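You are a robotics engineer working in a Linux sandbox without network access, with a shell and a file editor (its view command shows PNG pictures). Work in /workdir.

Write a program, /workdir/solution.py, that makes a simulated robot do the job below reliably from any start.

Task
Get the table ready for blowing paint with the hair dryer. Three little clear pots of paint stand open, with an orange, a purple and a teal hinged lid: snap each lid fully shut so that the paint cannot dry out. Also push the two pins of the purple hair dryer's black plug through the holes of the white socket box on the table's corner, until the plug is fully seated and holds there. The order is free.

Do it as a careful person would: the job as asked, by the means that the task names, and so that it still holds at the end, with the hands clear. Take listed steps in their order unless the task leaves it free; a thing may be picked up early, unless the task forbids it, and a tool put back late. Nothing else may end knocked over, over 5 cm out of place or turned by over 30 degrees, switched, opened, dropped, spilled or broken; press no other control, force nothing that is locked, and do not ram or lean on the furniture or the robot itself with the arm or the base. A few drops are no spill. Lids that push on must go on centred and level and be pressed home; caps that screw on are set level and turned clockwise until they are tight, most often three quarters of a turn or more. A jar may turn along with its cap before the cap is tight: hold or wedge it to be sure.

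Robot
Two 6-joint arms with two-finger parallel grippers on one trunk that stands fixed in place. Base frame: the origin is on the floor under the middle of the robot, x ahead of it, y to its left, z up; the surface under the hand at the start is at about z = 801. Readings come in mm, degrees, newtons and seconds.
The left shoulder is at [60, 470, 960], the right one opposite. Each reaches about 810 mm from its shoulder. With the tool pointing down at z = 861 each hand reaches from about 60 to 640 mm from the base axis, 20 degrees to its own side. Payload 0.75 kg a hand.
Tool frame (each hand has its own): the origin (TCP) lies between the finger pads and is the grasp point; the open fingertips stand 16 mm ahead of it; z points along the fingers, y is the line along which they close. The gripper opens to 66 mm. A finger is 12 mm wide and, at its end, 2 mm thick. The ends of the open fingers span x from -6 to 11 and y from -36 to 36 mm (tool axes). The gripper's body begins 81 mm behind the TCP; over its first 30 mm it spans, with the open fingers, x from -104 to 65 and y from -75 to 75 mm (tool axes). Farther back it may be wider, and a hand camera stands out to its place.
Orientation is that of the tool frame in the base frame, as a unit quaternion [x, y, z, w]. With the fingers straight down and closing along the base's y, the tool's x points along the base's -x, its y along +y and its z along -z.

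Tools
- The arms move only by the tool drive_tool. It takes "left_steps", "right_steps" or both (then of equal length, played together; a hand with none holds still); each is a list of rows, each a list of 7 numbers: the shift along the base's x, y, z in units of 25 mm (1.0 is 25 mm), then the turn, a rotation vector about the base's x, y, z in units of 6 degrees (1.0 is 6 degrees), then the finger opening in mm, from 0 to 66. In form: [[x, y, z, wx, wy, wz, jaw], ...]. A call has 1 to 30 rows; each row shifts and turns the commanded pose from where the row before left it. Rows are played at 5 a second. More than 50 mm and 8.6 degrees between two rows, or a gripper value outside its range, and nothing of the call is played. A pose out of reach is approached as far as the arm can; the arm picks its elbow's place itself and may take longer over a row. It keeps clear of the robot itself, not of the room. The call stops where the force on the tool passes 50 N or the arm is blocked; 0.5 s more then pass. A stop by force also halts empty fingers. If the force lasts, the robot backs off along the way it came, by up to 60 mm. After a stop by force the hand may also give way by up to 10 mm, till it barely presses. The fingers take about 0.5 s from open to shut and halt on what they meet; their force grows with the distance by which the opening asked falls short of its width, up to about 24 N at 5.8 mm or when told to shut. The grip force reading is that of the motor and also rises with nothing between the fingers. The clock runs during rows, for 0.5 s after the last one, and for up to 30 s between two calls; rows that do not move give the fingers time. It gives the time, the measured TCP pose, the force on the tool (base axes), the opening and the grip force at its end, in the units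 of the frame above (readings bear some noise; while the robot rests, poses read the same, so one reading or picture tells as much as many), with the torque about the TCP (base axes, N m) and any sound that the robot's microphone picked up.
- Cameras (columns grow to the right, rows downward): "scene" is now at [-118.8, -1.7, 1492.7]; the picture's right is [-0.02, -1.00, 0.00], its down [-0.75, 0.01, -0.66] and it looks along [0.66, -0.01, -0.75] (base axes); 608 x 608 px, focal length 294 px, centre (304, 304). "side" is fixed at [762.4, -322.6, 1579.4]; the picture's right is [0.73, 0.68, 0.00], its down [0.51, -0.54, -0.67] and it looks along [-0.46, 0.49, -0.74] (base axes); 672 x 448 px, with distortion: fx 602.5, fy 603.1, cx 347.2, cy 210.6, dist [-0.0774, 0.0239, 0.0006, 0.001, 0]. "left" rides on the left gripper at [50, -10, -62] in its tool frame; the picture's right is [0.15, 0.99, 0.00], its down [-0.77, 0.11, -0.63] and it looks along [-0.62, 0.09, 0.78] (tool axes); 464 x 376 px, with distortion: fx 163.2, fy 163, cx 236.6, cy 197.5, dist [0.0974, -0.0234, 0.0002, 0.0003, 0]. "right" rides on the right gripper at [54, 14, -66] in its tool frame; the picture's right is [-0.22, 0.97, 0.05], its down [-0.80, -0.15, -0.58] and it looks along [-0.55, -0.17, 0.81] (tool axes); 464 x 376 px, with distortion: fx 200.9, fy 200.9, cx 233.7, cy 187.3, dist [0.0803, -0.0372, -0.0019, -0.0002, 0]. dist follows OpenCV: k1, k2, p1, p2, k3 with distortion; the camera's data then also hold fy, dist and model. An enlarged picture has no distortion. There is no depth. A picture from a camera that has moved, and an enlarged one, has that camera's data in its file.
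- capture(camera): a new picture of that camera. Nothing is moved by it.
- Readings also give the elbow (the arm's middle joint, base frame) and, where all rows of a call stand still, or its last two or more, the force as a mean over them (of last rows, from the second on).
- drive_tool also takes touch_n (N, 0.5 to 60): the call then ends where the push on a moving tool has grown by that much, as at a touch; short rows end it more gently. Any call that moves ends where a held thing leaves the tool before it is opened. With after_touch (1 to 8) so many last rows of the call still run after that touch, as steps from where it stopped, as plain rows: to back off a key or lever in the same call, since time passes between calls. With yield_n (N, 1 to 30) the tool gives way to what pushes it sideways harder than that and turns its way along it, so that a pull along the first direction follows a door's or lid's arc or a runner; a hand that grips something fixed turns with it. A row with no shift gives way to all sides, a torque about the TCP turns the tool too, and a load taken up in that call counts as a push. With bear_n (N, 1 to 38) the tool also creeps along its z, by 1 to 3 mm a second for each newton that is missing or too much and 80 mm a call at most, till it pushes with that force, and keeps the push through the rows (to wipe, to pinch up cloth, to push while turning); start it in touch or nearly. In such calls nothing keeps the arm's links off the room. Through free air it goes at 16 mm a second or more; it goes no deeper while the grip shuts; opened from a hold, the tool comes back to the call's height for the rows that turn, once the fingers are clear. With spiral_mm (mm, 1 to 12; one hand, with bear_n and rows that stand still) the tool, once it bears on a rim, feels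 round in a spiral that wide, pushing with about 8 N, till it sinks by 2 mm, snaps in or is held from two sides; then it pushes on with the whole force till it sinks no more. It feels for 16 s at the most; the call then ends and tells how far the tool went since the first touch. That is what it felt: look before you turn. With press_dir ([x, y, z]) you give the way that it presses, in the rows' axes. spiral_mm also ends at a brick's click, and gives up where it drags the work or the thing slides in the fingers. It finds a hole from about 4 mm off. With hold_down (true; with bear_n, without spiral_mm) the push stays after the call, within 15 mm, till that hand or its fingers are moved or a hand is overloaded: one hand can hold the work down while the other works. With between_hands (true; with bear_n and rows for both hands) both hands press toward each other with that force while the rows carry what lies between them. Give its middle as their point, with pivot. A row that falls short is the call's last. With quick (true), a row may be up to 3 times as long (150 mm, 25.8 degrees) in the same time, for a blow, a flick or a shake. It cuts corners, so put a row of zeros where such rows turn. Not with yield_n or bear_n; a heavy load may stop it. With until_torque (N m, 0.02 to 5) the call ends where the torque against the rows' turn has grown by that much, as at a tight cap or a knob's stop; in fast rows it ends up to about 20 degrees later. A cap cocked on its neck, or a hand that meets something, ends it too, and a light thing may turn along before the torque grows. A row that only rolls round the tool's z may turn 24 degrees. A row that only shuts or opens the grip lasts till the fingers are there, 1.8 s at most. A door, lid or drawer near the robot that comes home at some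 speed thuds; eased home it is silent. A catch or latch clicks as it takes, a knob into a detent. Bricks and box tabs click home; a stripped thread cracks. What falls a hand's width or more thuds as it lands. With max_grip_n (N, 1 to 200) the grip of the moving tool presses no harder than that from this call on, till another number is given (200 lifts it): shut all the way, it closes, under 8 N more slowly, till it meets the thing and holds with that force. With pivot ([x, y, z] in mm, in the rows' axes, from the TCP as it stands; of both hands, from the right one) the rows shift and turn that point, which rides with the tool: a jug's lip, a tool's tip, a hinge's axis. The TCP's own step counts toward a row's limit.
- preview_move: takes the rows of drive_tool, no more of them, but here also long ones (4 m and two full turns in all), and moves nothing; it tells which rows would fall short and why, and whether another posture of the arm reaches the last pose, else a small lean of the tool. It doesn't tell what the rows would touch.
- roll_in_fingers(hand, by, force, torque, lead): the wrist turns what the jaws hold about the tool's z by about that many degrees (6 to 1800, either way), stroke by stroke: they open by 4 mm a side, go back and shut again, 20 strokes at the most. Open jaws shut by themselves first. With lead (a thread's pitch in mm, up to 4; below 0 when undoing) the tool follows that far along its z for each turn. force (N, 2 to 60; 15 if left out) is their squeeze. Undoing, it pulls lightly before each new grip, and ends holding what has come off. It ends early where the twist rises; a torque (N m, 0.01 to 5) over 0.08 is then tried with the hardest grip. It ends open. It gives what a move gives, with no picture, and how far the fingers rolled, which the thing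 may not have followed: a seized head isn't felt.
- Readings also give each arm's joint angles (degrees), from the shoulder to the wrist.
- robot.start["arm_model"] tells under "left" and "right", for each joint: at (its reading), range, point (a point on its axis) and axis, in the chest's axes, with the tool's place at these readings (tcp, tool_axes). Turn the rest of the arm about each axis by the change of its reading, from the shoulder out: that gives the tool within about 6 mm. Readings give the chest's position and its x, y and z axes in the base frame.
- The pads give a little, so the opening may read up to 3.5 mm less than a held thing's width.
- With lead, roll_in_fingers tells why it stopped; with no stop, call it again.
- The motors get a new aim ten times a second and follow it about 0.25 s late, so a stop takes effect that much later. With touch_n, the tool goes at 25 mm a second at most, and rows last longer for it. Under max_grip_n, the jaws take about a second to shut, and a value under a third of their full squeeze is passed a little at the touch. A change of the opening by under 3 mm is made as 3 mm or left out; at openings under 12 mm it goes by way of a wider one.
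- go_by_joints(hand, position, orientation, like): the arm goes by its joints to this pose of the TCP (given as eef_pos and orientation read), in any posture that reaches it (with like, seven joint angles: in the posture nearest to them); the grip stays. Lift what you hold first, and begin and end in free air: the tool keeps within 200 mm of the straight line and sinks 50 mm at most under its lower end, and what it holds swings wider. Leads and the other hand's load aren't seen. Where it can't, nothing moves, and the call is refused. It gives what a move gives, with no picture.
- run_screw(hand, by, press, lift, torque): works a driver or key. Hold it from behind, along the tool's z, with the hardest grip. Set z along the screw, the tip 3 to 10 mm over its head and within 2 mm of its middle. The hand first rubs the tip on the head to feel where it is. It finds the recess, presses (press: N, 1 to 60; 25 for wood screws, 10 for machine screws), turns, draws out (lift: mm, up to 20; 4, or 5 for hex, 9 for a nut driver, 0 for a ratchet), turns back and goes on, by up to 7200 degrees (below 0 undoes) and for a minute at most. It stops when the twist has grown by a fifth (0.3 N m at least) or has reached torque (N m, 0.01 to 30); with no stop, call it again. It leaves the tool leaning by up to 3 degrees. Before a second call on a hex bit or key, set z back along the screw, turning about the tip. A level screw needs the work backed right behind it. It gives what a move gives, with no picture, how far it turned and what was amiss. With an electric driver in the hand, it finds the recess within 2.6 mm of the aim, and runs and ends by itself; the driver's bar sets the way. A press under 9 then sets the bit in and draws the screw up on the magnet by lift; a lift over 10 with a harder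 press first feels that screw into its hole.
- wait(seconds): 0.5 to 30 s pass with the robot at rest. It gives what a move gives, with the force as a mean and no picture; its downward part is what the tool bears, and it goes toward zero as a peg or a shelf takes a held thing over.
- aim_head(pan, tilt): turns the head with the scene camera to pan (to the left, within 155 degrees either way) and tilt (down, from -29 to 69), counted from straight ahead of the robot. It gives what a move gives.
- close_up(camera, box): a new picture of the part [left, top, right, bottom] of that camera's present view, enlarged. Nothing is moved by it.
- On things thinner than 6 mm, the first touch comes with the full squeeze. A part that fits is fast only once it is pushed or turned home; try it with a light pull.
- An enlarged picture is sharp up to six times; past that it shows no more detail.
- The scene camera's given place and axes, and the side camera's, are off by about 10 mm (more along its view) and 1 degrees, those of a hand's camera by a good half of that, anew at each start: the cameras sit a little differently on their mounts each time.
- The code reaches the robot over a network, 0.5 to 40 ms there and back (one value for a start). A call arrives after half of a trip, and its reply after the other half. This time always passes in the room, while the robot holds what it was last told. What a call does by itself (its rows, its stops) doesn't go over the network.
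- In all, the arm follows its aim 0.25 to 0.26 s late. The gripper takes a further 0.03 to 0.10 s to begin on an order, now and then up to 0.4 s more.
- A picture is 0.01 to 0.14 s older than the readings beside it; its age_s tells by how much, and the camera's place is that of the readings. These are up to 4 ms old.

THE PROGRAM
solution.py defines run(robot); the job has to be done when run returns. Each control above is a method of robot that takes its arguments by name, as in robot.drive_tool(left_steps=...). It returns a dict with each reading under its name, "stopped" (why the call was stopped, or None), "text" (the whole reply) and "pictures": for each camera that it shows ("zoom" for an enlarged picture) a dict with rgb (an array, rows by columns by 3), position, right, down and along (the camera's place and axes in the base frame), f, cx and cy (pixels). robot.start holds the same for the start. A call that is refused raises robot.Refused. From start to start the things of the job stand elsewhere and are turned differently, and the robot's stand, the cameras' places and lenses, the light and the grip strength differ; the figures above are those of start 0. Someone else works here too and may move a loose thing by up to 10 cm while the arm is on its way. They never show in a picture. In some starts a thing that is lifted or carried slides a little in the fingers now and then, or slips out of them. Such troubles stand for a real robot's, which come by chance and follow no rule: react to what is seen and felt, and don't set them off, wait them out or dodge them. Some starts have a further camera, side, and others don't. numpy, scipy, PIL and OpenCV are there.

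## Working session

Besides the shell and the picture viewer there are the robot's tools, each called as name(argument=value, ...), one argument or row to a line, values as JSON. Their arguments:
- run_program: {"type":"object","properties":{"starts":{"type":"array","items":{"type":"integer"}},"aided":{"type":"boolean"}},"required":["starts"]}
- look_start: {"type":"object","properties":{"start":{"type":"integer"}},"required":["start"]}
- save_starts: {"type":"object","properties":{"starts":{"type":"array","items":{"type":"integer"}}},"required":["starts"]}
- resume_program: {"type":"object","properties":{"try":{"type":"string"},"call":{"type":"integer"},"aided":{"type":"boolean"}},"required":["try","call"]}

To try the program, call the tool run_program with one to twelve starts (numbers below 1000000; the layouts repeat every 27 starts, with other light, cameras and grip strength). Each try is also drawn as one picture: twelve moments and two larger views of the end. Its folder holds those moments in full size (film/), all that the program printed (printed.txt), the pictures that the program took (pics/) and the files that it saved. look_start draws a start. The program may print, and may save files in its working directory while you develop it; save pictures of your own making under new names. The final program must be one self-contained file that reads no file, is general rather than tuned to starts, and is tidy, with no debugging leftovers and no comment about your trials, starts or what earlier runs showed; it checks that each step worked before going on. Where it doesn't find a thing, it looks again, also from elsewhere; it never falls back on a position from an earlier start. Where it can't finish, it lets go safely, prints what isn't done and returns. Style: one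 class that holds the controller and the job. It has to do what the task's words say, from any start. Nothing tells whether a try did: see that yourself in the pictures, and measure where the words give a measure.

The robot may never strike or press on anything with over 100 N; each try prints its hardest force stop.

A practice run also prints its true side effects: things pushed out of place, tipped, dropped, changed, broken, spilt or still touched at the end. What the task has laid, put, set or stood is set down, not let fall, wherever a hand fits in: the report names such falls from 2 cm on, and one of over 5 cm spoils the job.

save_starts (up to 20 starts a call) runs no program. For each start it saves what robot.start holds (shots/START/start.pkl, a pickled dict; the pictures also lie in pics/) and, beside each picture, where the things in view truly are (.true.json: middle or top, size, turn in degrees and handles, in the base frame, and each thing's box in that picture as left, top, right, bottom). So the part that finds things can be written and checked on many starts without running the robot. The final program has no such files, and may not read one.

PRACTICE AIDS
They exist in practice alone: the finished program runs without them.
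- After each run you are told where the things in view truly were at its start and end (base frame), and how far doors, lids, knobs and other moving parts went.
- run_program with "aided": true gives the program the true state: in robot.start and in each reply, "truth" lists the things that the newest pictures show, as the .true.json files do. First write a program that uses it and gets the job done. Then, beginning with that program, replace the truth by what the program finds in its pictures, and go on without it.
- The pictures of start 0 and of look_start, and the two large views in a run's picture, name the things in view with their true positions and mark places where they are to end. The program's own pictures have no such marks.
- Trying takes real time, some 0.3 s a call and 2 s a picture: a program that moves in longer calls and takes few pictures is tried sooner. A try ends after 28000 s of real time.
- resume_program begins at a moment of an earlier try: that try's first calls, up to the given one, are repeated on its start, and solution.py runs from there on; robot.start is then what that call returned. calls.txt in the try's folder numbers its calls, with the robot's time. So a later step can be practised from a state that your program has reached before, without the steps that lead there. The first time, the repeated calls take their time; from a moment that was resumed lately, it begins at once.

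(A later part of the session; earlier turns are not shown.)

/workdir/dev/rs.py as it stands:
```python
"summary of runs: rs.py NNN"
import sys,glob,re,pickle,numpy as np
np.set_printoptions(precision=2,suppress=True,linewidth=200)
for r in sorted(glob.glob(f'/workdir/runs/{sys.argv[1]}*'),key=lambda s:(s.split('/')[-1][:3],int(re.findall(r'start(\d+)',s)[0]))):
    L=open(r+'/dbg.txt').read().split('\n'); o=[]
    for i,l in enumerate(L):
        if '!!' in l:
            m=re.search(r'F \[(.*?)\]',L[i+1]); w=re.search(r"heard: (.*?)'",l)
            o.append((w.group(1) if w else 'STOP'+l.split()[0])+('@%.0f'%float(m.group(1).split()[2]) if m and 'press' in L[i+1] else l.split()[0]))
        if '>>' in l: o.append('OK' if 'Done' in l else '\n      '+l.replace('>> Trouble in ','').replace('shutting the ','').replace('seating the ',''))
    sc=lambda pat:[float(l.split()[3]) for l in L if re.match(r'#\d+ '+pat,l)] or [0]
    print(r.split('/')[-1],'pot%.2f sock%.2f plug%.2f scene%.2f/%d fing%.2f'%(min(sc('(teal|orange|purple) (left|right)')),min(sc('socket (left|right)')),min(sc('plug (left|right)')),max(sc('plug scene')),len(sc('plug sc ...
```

run_program(
  starts=[20,22,41,43,25,26,31,32],
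  aided=true,
)

```text
start 20: the program ran to its end; ended at 223 s after 151 calls; force stops 0; side effects: none; picture: runs/020_start20/film.png
truly, at the start (base frame, mm): orange pot lid middle [433.0, 129.0, 873.0], turned to 105.7 degrees (shut 0.0, open 130.0); purple pot lid middle [548.0, 230.0, 873.0], turned to 100.0 degrees (shut 0.0, open 130.0); teal pot lid middle [446.0, 229.0, 874.0], turned to 93.4 degrees (shut 0.0, open 130.0); hair dryer plug middle [439.0, -16.0, 826.0], turned -140.0 degrees; table socket middle [378.0, -210.0, 838.0], turned 93.0 degrees; bottle cap middle [377.0, 470.0, 953.0], turned 105.0 degrees; timer dial middle [353.0, 146.0, 852.0], turned to 0.0 degrees (shut 0.0, open 355.0); kitchen timer middle [353.0, 146.0, 822.0], turned 128.0 degrees; hair dryer middle [620.0, 35.0, 828.0], turned 101.0 degrees; orange-lidded pot middle [468.0, 131.0, 825.0], turned 93.0 degrees; red paint bottle middle [377.0, 470.0, 881.0], turned 105.0 degrees; teal-lidded pot middle [475.0, 222.0, 825.0], turned 76.0 degrees; hair dryer cord middle [582.0, -81.0, 809.0]; pouring medium pump middle [558.0, 472.0, 1004.0], slid to -0.0 (shut 0.0, open 18.0); bottle cap middle [314.0, 572.0, 953.0], turned 89.0 degrees; hair dryer switch middle [648.0, -14.0, 853.0], slid to -0.0 (shut 0.0, open 16.0)
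truly, at the end (base frame, mm): orange pot lid middle [470.0, 131.0, 846.0], turned to -0.0 degrees (shut 0.0, open 130.0); purple pot lid middle [579.0, 245.0, 846.0], turned to -0.0 degrees (shut 0.0, open 130.0); teal pot lid middle [476.0, 221.0, 846.0], turned to -0.0 degrees (shut 0.0, open 130.0); hair dryer plug middle [378.0, -210.0, 852.0], turned 93.0 degrees; table socket middle [378.0, -210.0, 838.0], turned 93.0 degrees; bottle cap middle [377.0, 470.0, 953.0], turned 105.0 degrees; bottle cap middle [390.0, 598.0, 953.0], turned 43.0 degrees; pouring medium pump middle [558.0, 472.0, 1004.0], slid to -0.0 (shut 0.0, open 18.0); bottle cap middle [314.0, 572.0, 953.0], turned 89.0 degrees; red paint bottle middle [377.0, 470.0, 881.0], turned 105.0 degrees; blue paint bottle middle [390.0, 598.0, 881.0], turned 43.0 degrees; yellow paint bottle middle [314.0, 572.0, 881.0], turned 89.0 degrees; bottle cap middle [343.0, 732.0, 953.0], turned 13.0 degrees; pouring medium bottle middle [547.0, 456.0, 891.0], turned 146.0 degrees; green paint bottle middle [343.0, 732.0, 881.0], turned 13.0 degrees; bottle cap middle [388.0, 814.0, 953.0], turned 133.0 degrees
truly, parts that move: orange pot lid turns from 0 (shut) to 130 (open) degrees: 105.7 at the start, -0 to 105.7 on the way, -0 at the end; purple pot lid turns from 0 (shut) to 130 (open) degrees: 100 at the start, -0 to 100 on the way, -0 at the end; teal pot lid turns from 0 (shut) to 130 (open) degrees: 93.4 at the start, -0 to 93.4 on the way, -0 at the end; timer dial turns from 0 (shut) to 355 (open) degrees: 0 at the start, 0 to 0 on the way, 0 at the end; pouring medium pump slides from 0 (shut) to 18 (open) mm: -0 at the start, -0 to -0 on the way, -0 at the end; hair dryer switch slides from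 0 (shut) to 16 (open) mm: -0 at the start, -0 to -0 on the way, -0 at the end

start 22: the program ran to its end; ended at 232 s after 157 calls; force stops 0; side effects: none; picture: runs/020_start22/film.png
truly, at the start (base frame, mm): orange pot lid middle [450.0, 103.0, 860.0], turned to 108.5 degrees (shut 0.0, open 130.0); purple pot lid middle [524.0, 191.0, 860.0], turned to 107.1 degrees (shut 0.0, open 130.0); teal pot lid middle [407.0, 207.0, 861.0], turned to 100.0 degrees (shut 0.0, open 130.0); hair dryer plug middle [495.0, -178.0, 813.0], turned -103.0 degrees; table socket middle [348.0, -260.0, 826.0], turned 88.0 degrees; bottle cap middle [386.0, 372.0, 940.0], turned 102.0 degrees; timer dial middle [380.0, 95.0, 839.0], turned to 0.0 degrees (shut 0.0, open 355.0); red paint bottle middle [386.0, 372.0, 868.0], turned 102.0 degrees; kitchen timer middle [380.0, 95.0, 809.0], turned 98.0 degrees; bottle cap middle [389.0, 477.0, 940.0], turned 101.0 degrees; teal-lidded pot middle [432.0, 229.0, 812.0], turned 131.0 degrees; hair dryer middle [612.0, -38.0, 815.0], turned 96.0 degrees; orange-lidded pot middle [487.0, 99.0, 812.0], turned 85.0 degrees; yellow paint bottle middle [389.0, 477.0, 868.0], turned 101.0 degrees; hair dryer cord middle [572.0, -161.0, 796.0]; hair dryer switch middle [635.0, -90.0, 840.0], slid to -0.0 (shut 0.0, open 16.0)
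truly, at the end (base frame, mm): orange pot lid middle [488.0, 99.0, 834.0], turned to -0.0 degrees (shut 0.0, open 130.0); purple pot lid middle [561.0, 195.0, 834.0], turned to -0.0 degrees (shut 0.0, open 130.0); teal pot lid middle [433.0, 230.0, 834.0], turned to -0.0 degrees (shut 0.0, open 130.0); hair dryer plug middle [348.0, -260.0, 839.0], turned 88.0 degrees; table socket middle [348.0, -260.0, 826.0], turned 88.0 degrees; bottle cap middle [389.0, 477.0, 940.0], turned 101.0 degrees; bottle cap middle [405.0, 564.0, 940.0], turned 139.0 degrees; bottle cap middle [386.0, 372.0, 940.0], turned 102.0 degrees; bottle cap middle [359.0, 702.0, 940.0], turned 51.0 degrees; yellow paint bottle middle [389.0, 477.0, 868.0], turned 101.0 degrees; blue paint bottle middle [405.0, 564.0, 868.0], turned 139.0 degrees; bottle cap middle [444.0, 727.0, 940.0], turned 49.0 degrees; red paint bottle middle [386.0, 372.0, 868.0], turned 102.0 degrees; green paint bottle middle [359.0, 702.0, 868.0], turned 51.0 degrees; black paint bottle middle [444.0, 727.0, 868.0], turned 49.0 degrees; teal-lidded pot middle [432.0, 229.0, 812.0], turned 131.0 degrees
truly, parts that move: orange pot lid turns from 0 (shut) to 130 (open) degrees: 108.5 at the start, -0 to 108.5 on the way, -0 at the end; purple pot lid turns from 0 (shut) to 130 (open) degrees: 107.1 at the start, -0 to 107.1 on the way, -0 at the end; teal pot lid turns from 0 (shut) to 130 (open) degrees: 100 at the start, -0 to 100 on the way, -0 at the end; timer dial turns from 0 (shut) to 355 (open) degrees: 0 at the start, 0 to 0 on the way, 0 at the end; hair dryer switch slides from 0 (shut) to 16 (open) mm: -0 at the start, -0 to -0 on the way, -0 at the end

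start 41: the program ran to its end; ended at 227 s after 152 calls; force stops 0; side effects: none; picture: runs/020_start41/film.png
truly, at the start (base frame, mm): orange pot lid middle [421.0, 104.0, 877.0], turned to 100.0 degrees (shut 0.0, open 130.0); purple pot lid middle [491.0, 181.0, 877.0], turned to 104.1 degrees (shut 0.0, open 130.0); teal pot lid middle [426.0, 242.0, 878.0], turned to 89.9 degrees (shut 0.0, open 130.0); hair dryer plug middle [377.0, -82.0, 830.0], turned 7.0 degrees; table socket middle [368.0, -221.0, 842.0], turned 92.0 degrees; bottle cap middle [344.0, 394.0, 957.0], turned 67.0 degrees; timer dial middle [371.0, 54.0, 856.0], turned to 0.0 degrees (shut 0.0, open 355.0); kitchen timer middle [371.0, 54.0, 825.0], turned 44.0 degrees; red paint bottle middle [344.0, 394.0, 885.0], turned 67.0 degrees; teal-lidded pot middle [454.0, 243.0, 828.0], turned 92.0 degrees; orange-lidded pot middle [454.0, 98.0, 828.0], turned 80.0 degrees; hair dryer middle [615.0, 19.0, 832.0], turned 100.0 degrees; bottle cap middle [390.0, 545.0, 957.0], turned 121.0 degrees; purple-lidded pot middle [525.0, 179.0, 828.0], turned 86.0 degrees; hair dryer cord middle [596.0, -165.0, 819.0]; hair dryer switch middle [642.0, -30.0, 857.0], slid to -0.0 (shut 0.0, open 16.0)
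truly, at the end (base frame, mm): orange pot lid middle [455.0, 98.0, 850.0], turned to -0.0 degrees (shut 0.0, open 130.0); purple pot lid middle [527.0, 179.0, 850.0], turned to -0.0 degrees (shut 0.0, open 130.0); teal pot lid middle [455.0, 243.0, 850.0], turned to -0.0 degrees (shut 0.0, open 130.0); hair dryer plug middle [368.0, -221.0, 856.0], turned 92.0 degrees; table socket middle [368.0, -221.0, 842.0], turned 92.0 degrees; bottle cap middle [390.0, 545.0, 957.0], turned 121.0 degrees; bottle cap middle [407.0, 623.0, 957.0], turned 62.0 degrees; bottle cap middle [344.0, 394.0, 957.0], turned 67.0 degrees; yellow paint bottle middle [390.0, 545.0, 885.0], turned 121.0 degrees; bottle cap middle [354.0, 725.0, 957.0], turned 90.0 degrees; blue paint bottle middle [407.0, 623.0, 885.0], turned 62.0 degrees; red paint bottle middle [344.0, 394.0, 885.0], turned 67.0 degrees; green paint bottle middle [354.0, 725.0, 885.0], turned 90.0 degrees; teal-lidded pot middle [453.0, 243.0, 828.0], turned 92.0 degrees
truly, parts that move: orange pot lid turns from 0 (shut) to 130 (open) degrees: 100 at the start, -0 to 100 on the way, -0 at the end; purple pot lid turns from 0 (shut) to 130 (open) degrees: 104.1 at the start, -0 to 104.1 on the way, -0 at the end; teal pot lid turns from 0 (shut) to 130 (open) degrees: 89.9 at the start, -0 to 89.9 on the way, -0 at the end; timer dial turns from 0 (shut) to 355 (open) degrees: 0 at the start, 0 to 0 on the way, 0 at the end; hair dryer switch slides from 0 (shut) to 16 (open) mm: -0 at the start, -0 to -0 on the way, -0 at the end

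start 43: the program ran to its end; ended at 236 s after 163 calls; force stops 2, the hardest at 59 N; side effects: none; picture: runs/020_start43/film.png
truly, at the start (base frame, mm): orange pot lid middle [484.0, 140.0, 875.0], turned to 94.2 degrees (shut 0.0, open 130.0); purple pot lid middle [593.0, 206.0, 873.0], turned to 107.9 degrees (shut 0.0, open 130.0); teal pot lid middle [479.0, 266.0, 874.0], turned to 103.3 degrees (shut 0.0, open 130.0); hair dryer plug middle [457.0, -75.0, 827.0], turned -43.0 degrees; table socket middle [382.0, -256.0, 839.0], turned 88.0 degrees; bottle cap middle [397.0, 395.0, 954.0], turned 68.0 degrees; red paint bottle middle [397.0, 395.0, 882.0], turned 68.0 degrees; bottle cap middle [443.0, 479.0, 954.0], turned 97.0 degrees; timer dial middle [435.0, 79.0, 853.0], turned to 0.0 degrees (shut 0.0, open 355.0); pouring medium pump middle [611.0, 358.0, 1005.0], slid to -0.0 (shut 0.0, open 18.0); teal-lidded pot middle [502.0, 240.0, 826.0], turned 41.0 degrees; kitchen timer middle [435.0, 79.0, 823.0], turned 111.0 degrees; orange-lidded pot middle [512.0, 131.0, 826.0], turned 73.0 degrees; yellow paint bottle middle [443.0, 479.0, 882.0], turned 97.0 degrees; pouring medium bottle middle [598.0, 373.0, 892.0], turned 41.0 degrees; bottle cap middle [469.0, 582.0, 954.0], turned 90.0 degrees
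truly, at the end (base frame, mm): orange pot lid middle [513.0, 130.0, 847.0], turned to -0.0 degrees (shut 0.0, open 130.0); purple pot lid middle [624.0, 191.0, 847.0], turned to -0.0 degrees (shut 0.0, open 130.0); teal pot lid middle [502.0, 239.0, 847.0], turned to -0.0 degrees (shut 0.0, open 130.0); hair dryer plug middle [382.0, -256.0, 853.0], turned 88.0 degrees; table socket middle [382.0, -256.0, 839.0], turned 88.0 degrees; bottle cap middle [443.0, 479.0, 954.0], turned 97.0 degrees; bottle cap middle [469.0, 582.0, 954.0], turned 90.0 degrees; bottle cap middle [397.0, 395.0, 954.0], turned 68.0 degrees; bottle cap middle [396.0, 682.0, 954.0], turned 57.0 degrees; yellow paint bottle middle [443.0, 479.0, 882.0], turned 97.0 degrees; pouring medium pump middle [611.0, 358.0, 1005.0], slid to -0.0 (shut 0.0, open 18.0); blue paint bottle middle [469.0, 582.0, 882.0], turned 90.0 degrees; red paint bottle middle [397.0, 395.0, 882.0], turned 68.0 degrees; green paint bottle middle [396.0, 682.0, 882.0], turned 57.0 degrees; pouring medium bottle middle [598.0, 373.0, 892.0], turned 41.0 degrees; bottle cap middle [455.0, 813.0, 954.0], turned 72.0 degrees
truly, parts that move: orange pot lid turns from 0 (shut) to 130 (open) degrees: 94.2 at the start, -0 to 94.2 on the way, -0 at the end; purple pot lid turns from 0 (shut) to 130 (open) degrees: 107.9 at the start, -0 to 107.9 on the way, -0 at the end; teal pot lid turns from 0 (shut) to 130 (open) degrees: 103.3 at the start, -0 to 103.3 on the way, -0 at the end; timer dial turns from 0 (shut) to 355 (open) degrees: 0 at the start, 0 to 0 on the way, 0 at the end; pouring medium pump slides from 0 (shut) to 18 (open) mm: -0 at the start, -0 to -0 on the way, -0 at the end; hair dryer switch slides from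 0 (shut) to 16 (open) mm: -0 at the start, -0 to -0 on the way, -0 at the end

start 25: the program ran to its end; ended at 227 s after 155 calls; force stops 0; side effects: none; picture: runs/020_start25/film.png
truly, at the start (base frame, mm): orange pot lid middle [488.0, 153.0, 873.0], turned to 105.4 degrees (shut 0.0, open 130.0); purple pot lid middle [569.0, 241.0, 872.0], turned to 110.1 degrees (shut 0.0, open 130.0); teal pot lid middle [427.0, 238.0, 872.0], turned to 109.8 degrees (shut 0.0, open 130.0); hair dryer plug middle [530.0, -252.0, 826.0], turned 173.0 degrees; table socket middle [371.0, -205.0, 839.0], turned 87.0 degrees; bottle cap middle [450.0, 462.0, 953.0], turned 139.0 degrees; timer dial middle [390.0, 122.0, 853.0], turned to 0.0 degrees (shut 0.0, open 355.0); teal-lidded pot middle [459.0, 218.0, 825.0], turned 58.0 degrees; kitchen timer middle [390.0, 122.0, 822.0], turned 81.0 degrees; red paint bottle middle [450.0, 462.0, 881.0], turned 139.0 degrees; bottle cap middle [437.0, 545.0, 953.0], turned 132.0 degrees; orange-lidded pot middle [521.0, 166.0, 825.0], turned 113.0 degrees; yellow paint bottle middle [437.0, 545.0, 881.0], turned 132.0 degrees; purple-lidded pot middle [606.0, 247.0, 825.0], turned 99.0 degrees; hair dryer middle [640.0, 10.0, 828.0], turned 95.0 degrees; bottle cap middle [438.0, 632.0, 953.0], turned 114.0 degrees
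truly, at the end (base frame, mm): orange pot lid middle [522.0, 167.0, 847.0], turned to -0.0 degrees (shut 0.0, open 130.0); purple pot lid middle [608.0, 248.0, 847.0], turned to -0.0 degrees (shut 0.0, open 130.0); teal pot lid middle [461.0, 216.0, 847.0], turned to -0.0 degrees (shut 0.0, open 130.0); hair dryer plug middle [371.0, -205.0, 852.0], turned 87.0 degrees; table socket middle [371.0, -205.0, 839.0], turned 87.0 degrees; bottle cap middle [437.0, 545.0, 953.0], turned 132.0 degrees; bottle cap middle [450.0, 462.0, 953.0], turned 139.0 degrees; bottle cap middle [438.0, 632.0, 953.0], turned 114.0 degrees; yellow paint bottle middle [437.0, 545.0, 881.0], turned 132.0 degrees; red paint bottle middle [450.0, 462.0, 881.0], turned 139.0 degrees; blue paint bottle middle [438.0, 632.0, 881.0], turned 114.0 degrees; bottle cap middle [414.0, 775.0, 953.0], turned 63.0 degrees; bottle cap middle [499.0, 796.0, 953.0], turned 116.0 degrees; green paint bottle middle [414.0, 775.0, 881.0], turned 63.0 degrees; black paint bottle middle [499.0, 796.0, 881.0], turned 116.0 degrees; pouring medium pump middle [763.0, 325.0, 1004.0], slid to -0.0 (shut 0.0, open 18.0)
truly, parts that move: orange pot lid turns from 0 (shut) to 130 (open) degrees: 105.4 at the start, -0 to 105.4 on the way, -0 at the end; purple pot lid turns from 0 (shut) to 130 (open) degrees: 110.1 at the start, -0 to 110.1 on the way, -0 at the end; teal pot lid turns from 0 (shut) to 130 (open) degrees: 109.8 at the start, -0 to 109.8 on the way, -0 at the end; timer dial turns from 0 (shut) to 355 (open) degrees: 0 at the start, 0 to 0 on the way, 0 at the end; pouring medium pump slides from 0 (shut) to 18 (open) mm: -0 at the start, -0 to -0 on the way, -0 at the end; hair dryer switch slides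 from 0 (shut) to 16 (open) mm: -0 at the start, -0 to -0 on the way, -0 at the end

start 26: the program ran to its end; ended at 221 s after 151 calls; force stops 1, the hardest at 54 N; side effects: none; picture: runs/020_start26/film.png
truly, at the start (base frame, mm): orange pot lid middle [479.0, 98.0, 878.0], turned to 90.7 degrees (shut 0.0, open 130.0); purple pot lid middle [502.0, 205.0, 878.0], turned to 96.5 degrees (shut 0.0, open 130.0); teal pot lid middle [411.0, 250.0, 878.0], turned to 100.0 degrees (shut 0.0, open 130.0); hair dryer plug middle [430.0, -167.0, 830.0], turned -19.0 degrees; table socket middle [323.0, -264.0, 843.0], turned 85.0 degrees; timer dial middle [362.0, 87.0, 856.0], turned to 0.0 degrees (shut 0.0, open 355.0); bottle cap middle [402.0, 364.0, 957.0], turned 61.0 degrees; kitchen timer middle [362.0, 87.0, 826.0], turned 115.0 degrees; hair dryer middle [599.0, -58.0, 832.0], turned 93.0 degrees; orange-lidded pot middle [500.0, 78.0, 829.0], turned 46.0 degrees; red paint bottle middle [402.0, 364.0, 885.0], turned 61.0 degrees; hair dryer switch middle [619.0, -111.0, 857.0], slid to -0.0 (shut 0.0, open 16.0); teal-lidded pot middle [430.0, 224.0, 829.0], turned 37.0 degrees; bottle cap middle [394.0, 469.0, 957.0], turned 146.0 degrees; pouring medium pump middle [584.0, 365.0, 1008.0], slid to -0.0 (shut 0.0, open 18.0); purple-lidded pot middle [525.0, 183.0, 829.0], turned 46.0 degrees
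truly, at the end (base frame, mm): orange pot lid middle [500.0, 81.0, 851.0], turned to -0.0 degrees (shut 0.0, open 130.0); purple pot lid middle [526.0, 182.0, 851.0], turned to -0.0 degrees (shut 0.0, open 130.0); teal pot lid middle [431.0, 223.0, 851.0], turned to -0.0 degrees (shut 0.0, open 130.0); hair dryer plug middle [323.0, -264.0, 856.0], turned 85.0 degrees; table socket middle [323.0, -264.0, 843.0], turned 85.0 degrees; bottle cap middle [394.0, 469.0, 957.0], turned 146.0 degrees; bottle cap middle [454.0, 545.0, 957.0], turned 26.0 degrees; bottle cap middle [402.0, 364.0, 957.0], turned 61.0 degrees; bottle cap middle [458.0, 631.0, 957.0], turned 24.0 degrees; pouring medium pump middle [584.0, 365.0, 1008.0], slid to -0.0 (shut 0.0, open 18.0); yellow paint bottle middle [394.0, 469.0, 885.0], turned 146.0 degrees; blue paint bottle middle [454.0, 545.0, 885.0], turned 26.0 degrees; bottle cap middle [452.0, 736.0, 957.0], turned 62.0 degrees; red paint bottle middle [402.0, 364.0, 885.0], turned 61.0 degrees; green paint bottle middle [458.0, 631.0, 885.0], turned 24.0 degrees; pouring medium bottle middle [574.0, 382.0, 896.0], turned 28.0 degrees
truly, parts that move: orange pot lid turns from 0 (shut) to 130 (open) degrees: 90.7 at the start, -0 to 90.7 on the way, -0 at the end; purple pot lid turns from 0 (shut) to 130 (open) degrees: 96.5 at the start, -0 to 96.5 on the way, -0 at the end; teal pot lid turns from 0 (shut) to 130 (open) degrees: 100 at the start, -0 to 100 on the way, -0 at the end; timer dial turns from 0 (shut) to 355 (open) degrees: 0 at the start, 0 to 0 on the way, 0 at the end; hair dryer switch slides from 0 (shut) to 16 (open) mm: -0 at the start, -0 to -0 on the way, -0 at the end; pouring medium pump slides from 0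 (shut) to 18 (open) mm: -0 at the start, -0 to -0 on the way, -0 at the end

start 31: the program ran to its end; ended at 227 s after 147 calls; force stops 0; side effects: none; picture: runs/020_start31/film.png
truly, at the start (base frame, mm): orange pot lid middle [415.0, 149.0, 864.0], turned to 93.9 degrees (shut 0.0, open 130.0); purple pot lid middle [479.0, 191.0, 863.0], turned to 103.5 degrees (shut 0.0, open 130.0); teal pot lid middle [323.0, 307.0, 864.0], turned to 100.0 degrees (shut 0.0, open 130.0); hair dryer plug middle [539.0, -211.0, 816.0], turned -76.0 degrees; table socket middle [385.0, -192.0, 829.0], turned 97.0 degrees; pouring medium pump middle [541.0, 413.0, 994.0], slid to -0.0 (shut 0.0, open 18.0); bottle cap middle [293.0, 489.0, 943.0], turned 97.0 degrees; teal-lidded pot middle [346.0, 284.0, 815.0], turned 44.0 degrees; timer dial middle [360.0, 76.0, 843.0], turned to 0.0 degrees (shut 0.0, open 355.0); purple-lidded pot middle [494.0, 222.0, 815.0], turned 154.0 degrees; pouring medium bottle middle [553.0, 429.0, 882.0], turned -36.0 degrees; kitchen timer middle [360.0, 76.0, 812.0], turned 141.0 degrees; red paint bottle middle [293.0, 489.0, 871.0], turned 97.0 degrees; orange-lidded pot middle [436.0, 127.0, 815.0], turned 43.0 degrees; bottle cap middle [295.0, 579.0, 943.0], turned 105.0 degrees; yellow paint bottle middle [295.0, 579.0, 871.0], turned 105.0 degrees
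truly, at the end (base frame, mm): orange pot lid middle [436.0, 127.0, 837.0], turned to -0.0 degrees (shut 0.0, open 130.0); purple pot lid middle [495.0, 224.0, 837.0], turned to -0.0 degrees (shut 0.0, open 130.0); teal pot lid middle [346.0, 283.0, 837.0], turned to -0.0 degrees (shut 0.0, open 130.0); hair dryer plug middle [385.0, -192.0, 842.0], turned 97.0 degrees; table socket middle [385.0, -192.0, 829.0], turned 97.0 degrees; pouring medium pump middle [541.0, 413.0, 994.0], slid to -0.0 (shut 0.0, open 18.0); bottle cap middle [293.0, 489.0, 943.0], turned 97.0 degrees; bottle cap middle [295.0, 579.0, 943.0], turned 105.0 degrees; bottle cap middle [377.0, 655.0, 943.0], turned 127.0 degrees; red paint bottle middle [293.0, 489.0, 871.0], turned 97.0 degrees; yellow paint bottle middle [295.0, 579.0, 871.0], turned 105.0 degrees; blue paint bottle middle [377.0, 655.0, 871.0], turned 127.0 degrees; pouring medium bottle middle [553.0, 429.0, 882.0], turned -36.0 degrees; bottle cap middle [314.0, 769.0, 943.0], turned 96.0 degrees; green paint bottle middle [314.0, 769.0, 871.0], turned 96.0 degrees; teal-lidded pot middle [345.0, 284.0, 815.0], turned 44.0 degrees
truly, parts that move: orange pot lid turns from 0 (shut) to 130 (open) degrees: 93.9 at the start, -0 to 93.9 on the way, -0 at the end; purple pot lid turns from 0 (shut) to 130 (open) degrees: 103.5 at the start, -0 to 103.5 on the way, -0 at the end; teal pot lid turns from 0 (shut) to 130 (open) degrees: 100 at the start, -0 to 100 on the way, -0 at the end; pouring medium pump slides from 0 (shut) to 18 (open) mm: -0 at the start, -0 to -0 on the way, -0 at the end; timer dial turns from 0 (shut) to 355 (open) degrees: 0 at the start, 0 to 0 on the way, 0 at the end; hair dryer switch slides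 from 0 (shut) to 16 (open) mm: -0 at the start, -0 to -0 on the way, -0 at the end

start 32: the program ran to its end; ended at 235 s after 164 calls; force stops 3, the hardest at 70 N; side effects: none; picture: runs/020_start32/film.png
truly, at the start (base frame, mm): orange pot lid middle [445.0, 124.0, 865.0], turned to 89.9 degrees (shut 0.0, open 130.0); purple pot lid middle [574.0, 165.0, 863.0], turned to 107.4 degrees (shut 0.0, open 130.0); teal pot lid middle [397.0, 228.0, 865.0], turned to 96.4 degrees (shut 0.0, open 130.0); hair dryer plug middle [488.0, -186.0, 817.0], turned -137.0 degrees; table socket middle [380.0, -270.0, 829.0], turned 91.0 degrees; timer dial middle [381.0, 82.0, 843.0], turned to 0.0 degrees (shut 0.0, open 355.0); bottle cap middle [375.0, 380.0, 944.0], turned 128.0 degrees; kitchen timer middle [381.0, 82.0, 812.0], turned 149.0 degrees; hair dryer middle [632.0, -34.0, 819.0], turned 99.0 degrees; hair dryer cord middle [588.0, -159.0, 800.0]; orange-lidded pot middle [473.0, 121.0, 815.0], turned 84.0 degrees; red paint bottle middle [375.0, 380.0, 872.0], turned 128.0 degrees; teal-lidded pot middle [413.0, 201.0, 815.0], turned 32.0 degrees; hair dryer switch middle [658.0, -85.0, 844.0], slid to -0.0 (shut 0.0, open 16.0); bottle cap middle [356.0, 517.0, 944.0], turned 130.0 degrees; bottle cap middle [436.0, 545.0, 944.0], turned 106.0 degrees
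truly, at the end (base frame, mm): orange pot lid middle [478.0, 123.0, 837.0], turned to -0.0 degrees (shut 0.0, open 130.0); purple pot lid middle [609.0, 170.0, 837.0], turned to -0.0 degrees (shut 0.0, open 130.0); teal pot lid middle [414.0, 200.0, 837.0], turned to -0.0 degrees (shut 0.0, open 130.0); hair dryer plug middle [380.0, -270.0, 843.0], turned 91.0 degrees; table socket middle [380.0, -270.0, 829.0], turned 91.0 degrees; bottle cap middle [436.0, 545.0, 944.0], turned 106.0 degrees; bottle cap middle [356.0, 517.0, 944.0], turned 130.0 degrees; bottle cap middle [375.0, 380.0, 944.0], turned 128.0 degrees; bottle cap middle [343.0, 699.0, 944.0], turned 27.0 degrees; blue paint bottle middle [436.0, 545.0, 872.0], turned 106.0 degrees; yellow paint bottle middle [356.0, 517.0, 872.0], turned 130.0 degrees; bottle cap middle [427.0, 741.0, 944.0], turned 62.0 degrees; red paint bottle middle [375.0, 380.0, 872.0], turned 128.0 degrees; green paint bottle middle [343.0, 699.0, 872.0], turned 27.0 degrees; black paint bottle middle [427.0, 741.0, 872.0], turned 62.0 degrees; bottle cap middle [448.0, 833.0, 944.0], turned 121.0 degrees
truly, parts that move: orange pot lid turns from 0 (shut) to 130 (open) degrees: 89.9 at the start, -0 to 89.9 on the way, -0 at the end; purple pot lid turns from 0 (shut) to 130 (open) degrees: 107.4 at the start, -0 to 107.4 on the way, -0 at the end; teal pot lid turns from 0 (shut) to 130 (open) degrees: 96.4 at the start, -0 to 96.4 on the way, -0 at the end; timer dial turns from 0 (shut) to 355 (open) degrees: 0 at the start, 0 to 0 on the way, 0 at the end; hair dryer switch slides from 0 (shut) to 16 (open) mm: -0 at the start, -0 to -0 on the way, -0 at the end
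```

```bash
cd /workdir && python dev/rs.py 020
```

```text
020_start20 pot0.77 sock0.64 plug0.77 scene0.73/5 fing0.68 ins [6.9, 14.2, 18.7, 19.6, 19.4] click@15 OK click@12 OK click@8 OK snap#126 OK
020_start22 pot0.72 sock0.59 plug0.69 scene0.60/1 fing0.67 ins [9.7, 15.2, 19.0, 19.3, 19.1] click@15 OK click@22 OK click@20 OK snap#134 OK
020_start25 pot0.68 sock0.61 plug0.71 scene0.55/3 fing0.68 ins [6.8, 14.5, 19.0, 18.9, 19.1] click@18 OK click@8 OK click@9 OK snap#132 OK
020_start26 pot0.67 sock0.70 plug0.71 scene0.66/1 fing0.69 ins [6.2, 13.3, 17.7, 17.9, 17.7] click@16 OK click#57 OK click@23 OK snap#128 OK
020_start31 pot0.65 sock0.67 plug0.69 scene0.65/1 fing0.57 ins [8.6, 12.4, 14.0, 19.5, 19.4] click@17 OK click@18 OK click@16 OK snap#123 OK
020_start32 pot0.66 sock0.70 plug0.72 scene0.73/1 fing0.69 ins [7.4, 15.4, 20.1, 22.9, 22.9] click@31 OK STOP#60#60 click#72 OK click#97 OK snap#142 OK
020_start41 pot0.63 sock0.57 plug0.68 scene0.72/1 fing0.69 ins [7.3, 13.0, 15.4, 17.4, 17.8] click@20 OK click@18 OK click@31 OK snap#131 OK
020_start43 pot0.76 sock0.82 plug0.72 scene0.74/1 fing0.65 ins [7.4, 14.0, 15.8, 19.1, 18.9] click@27 OK click#65 OK click#89 OK snap#139 OK
```

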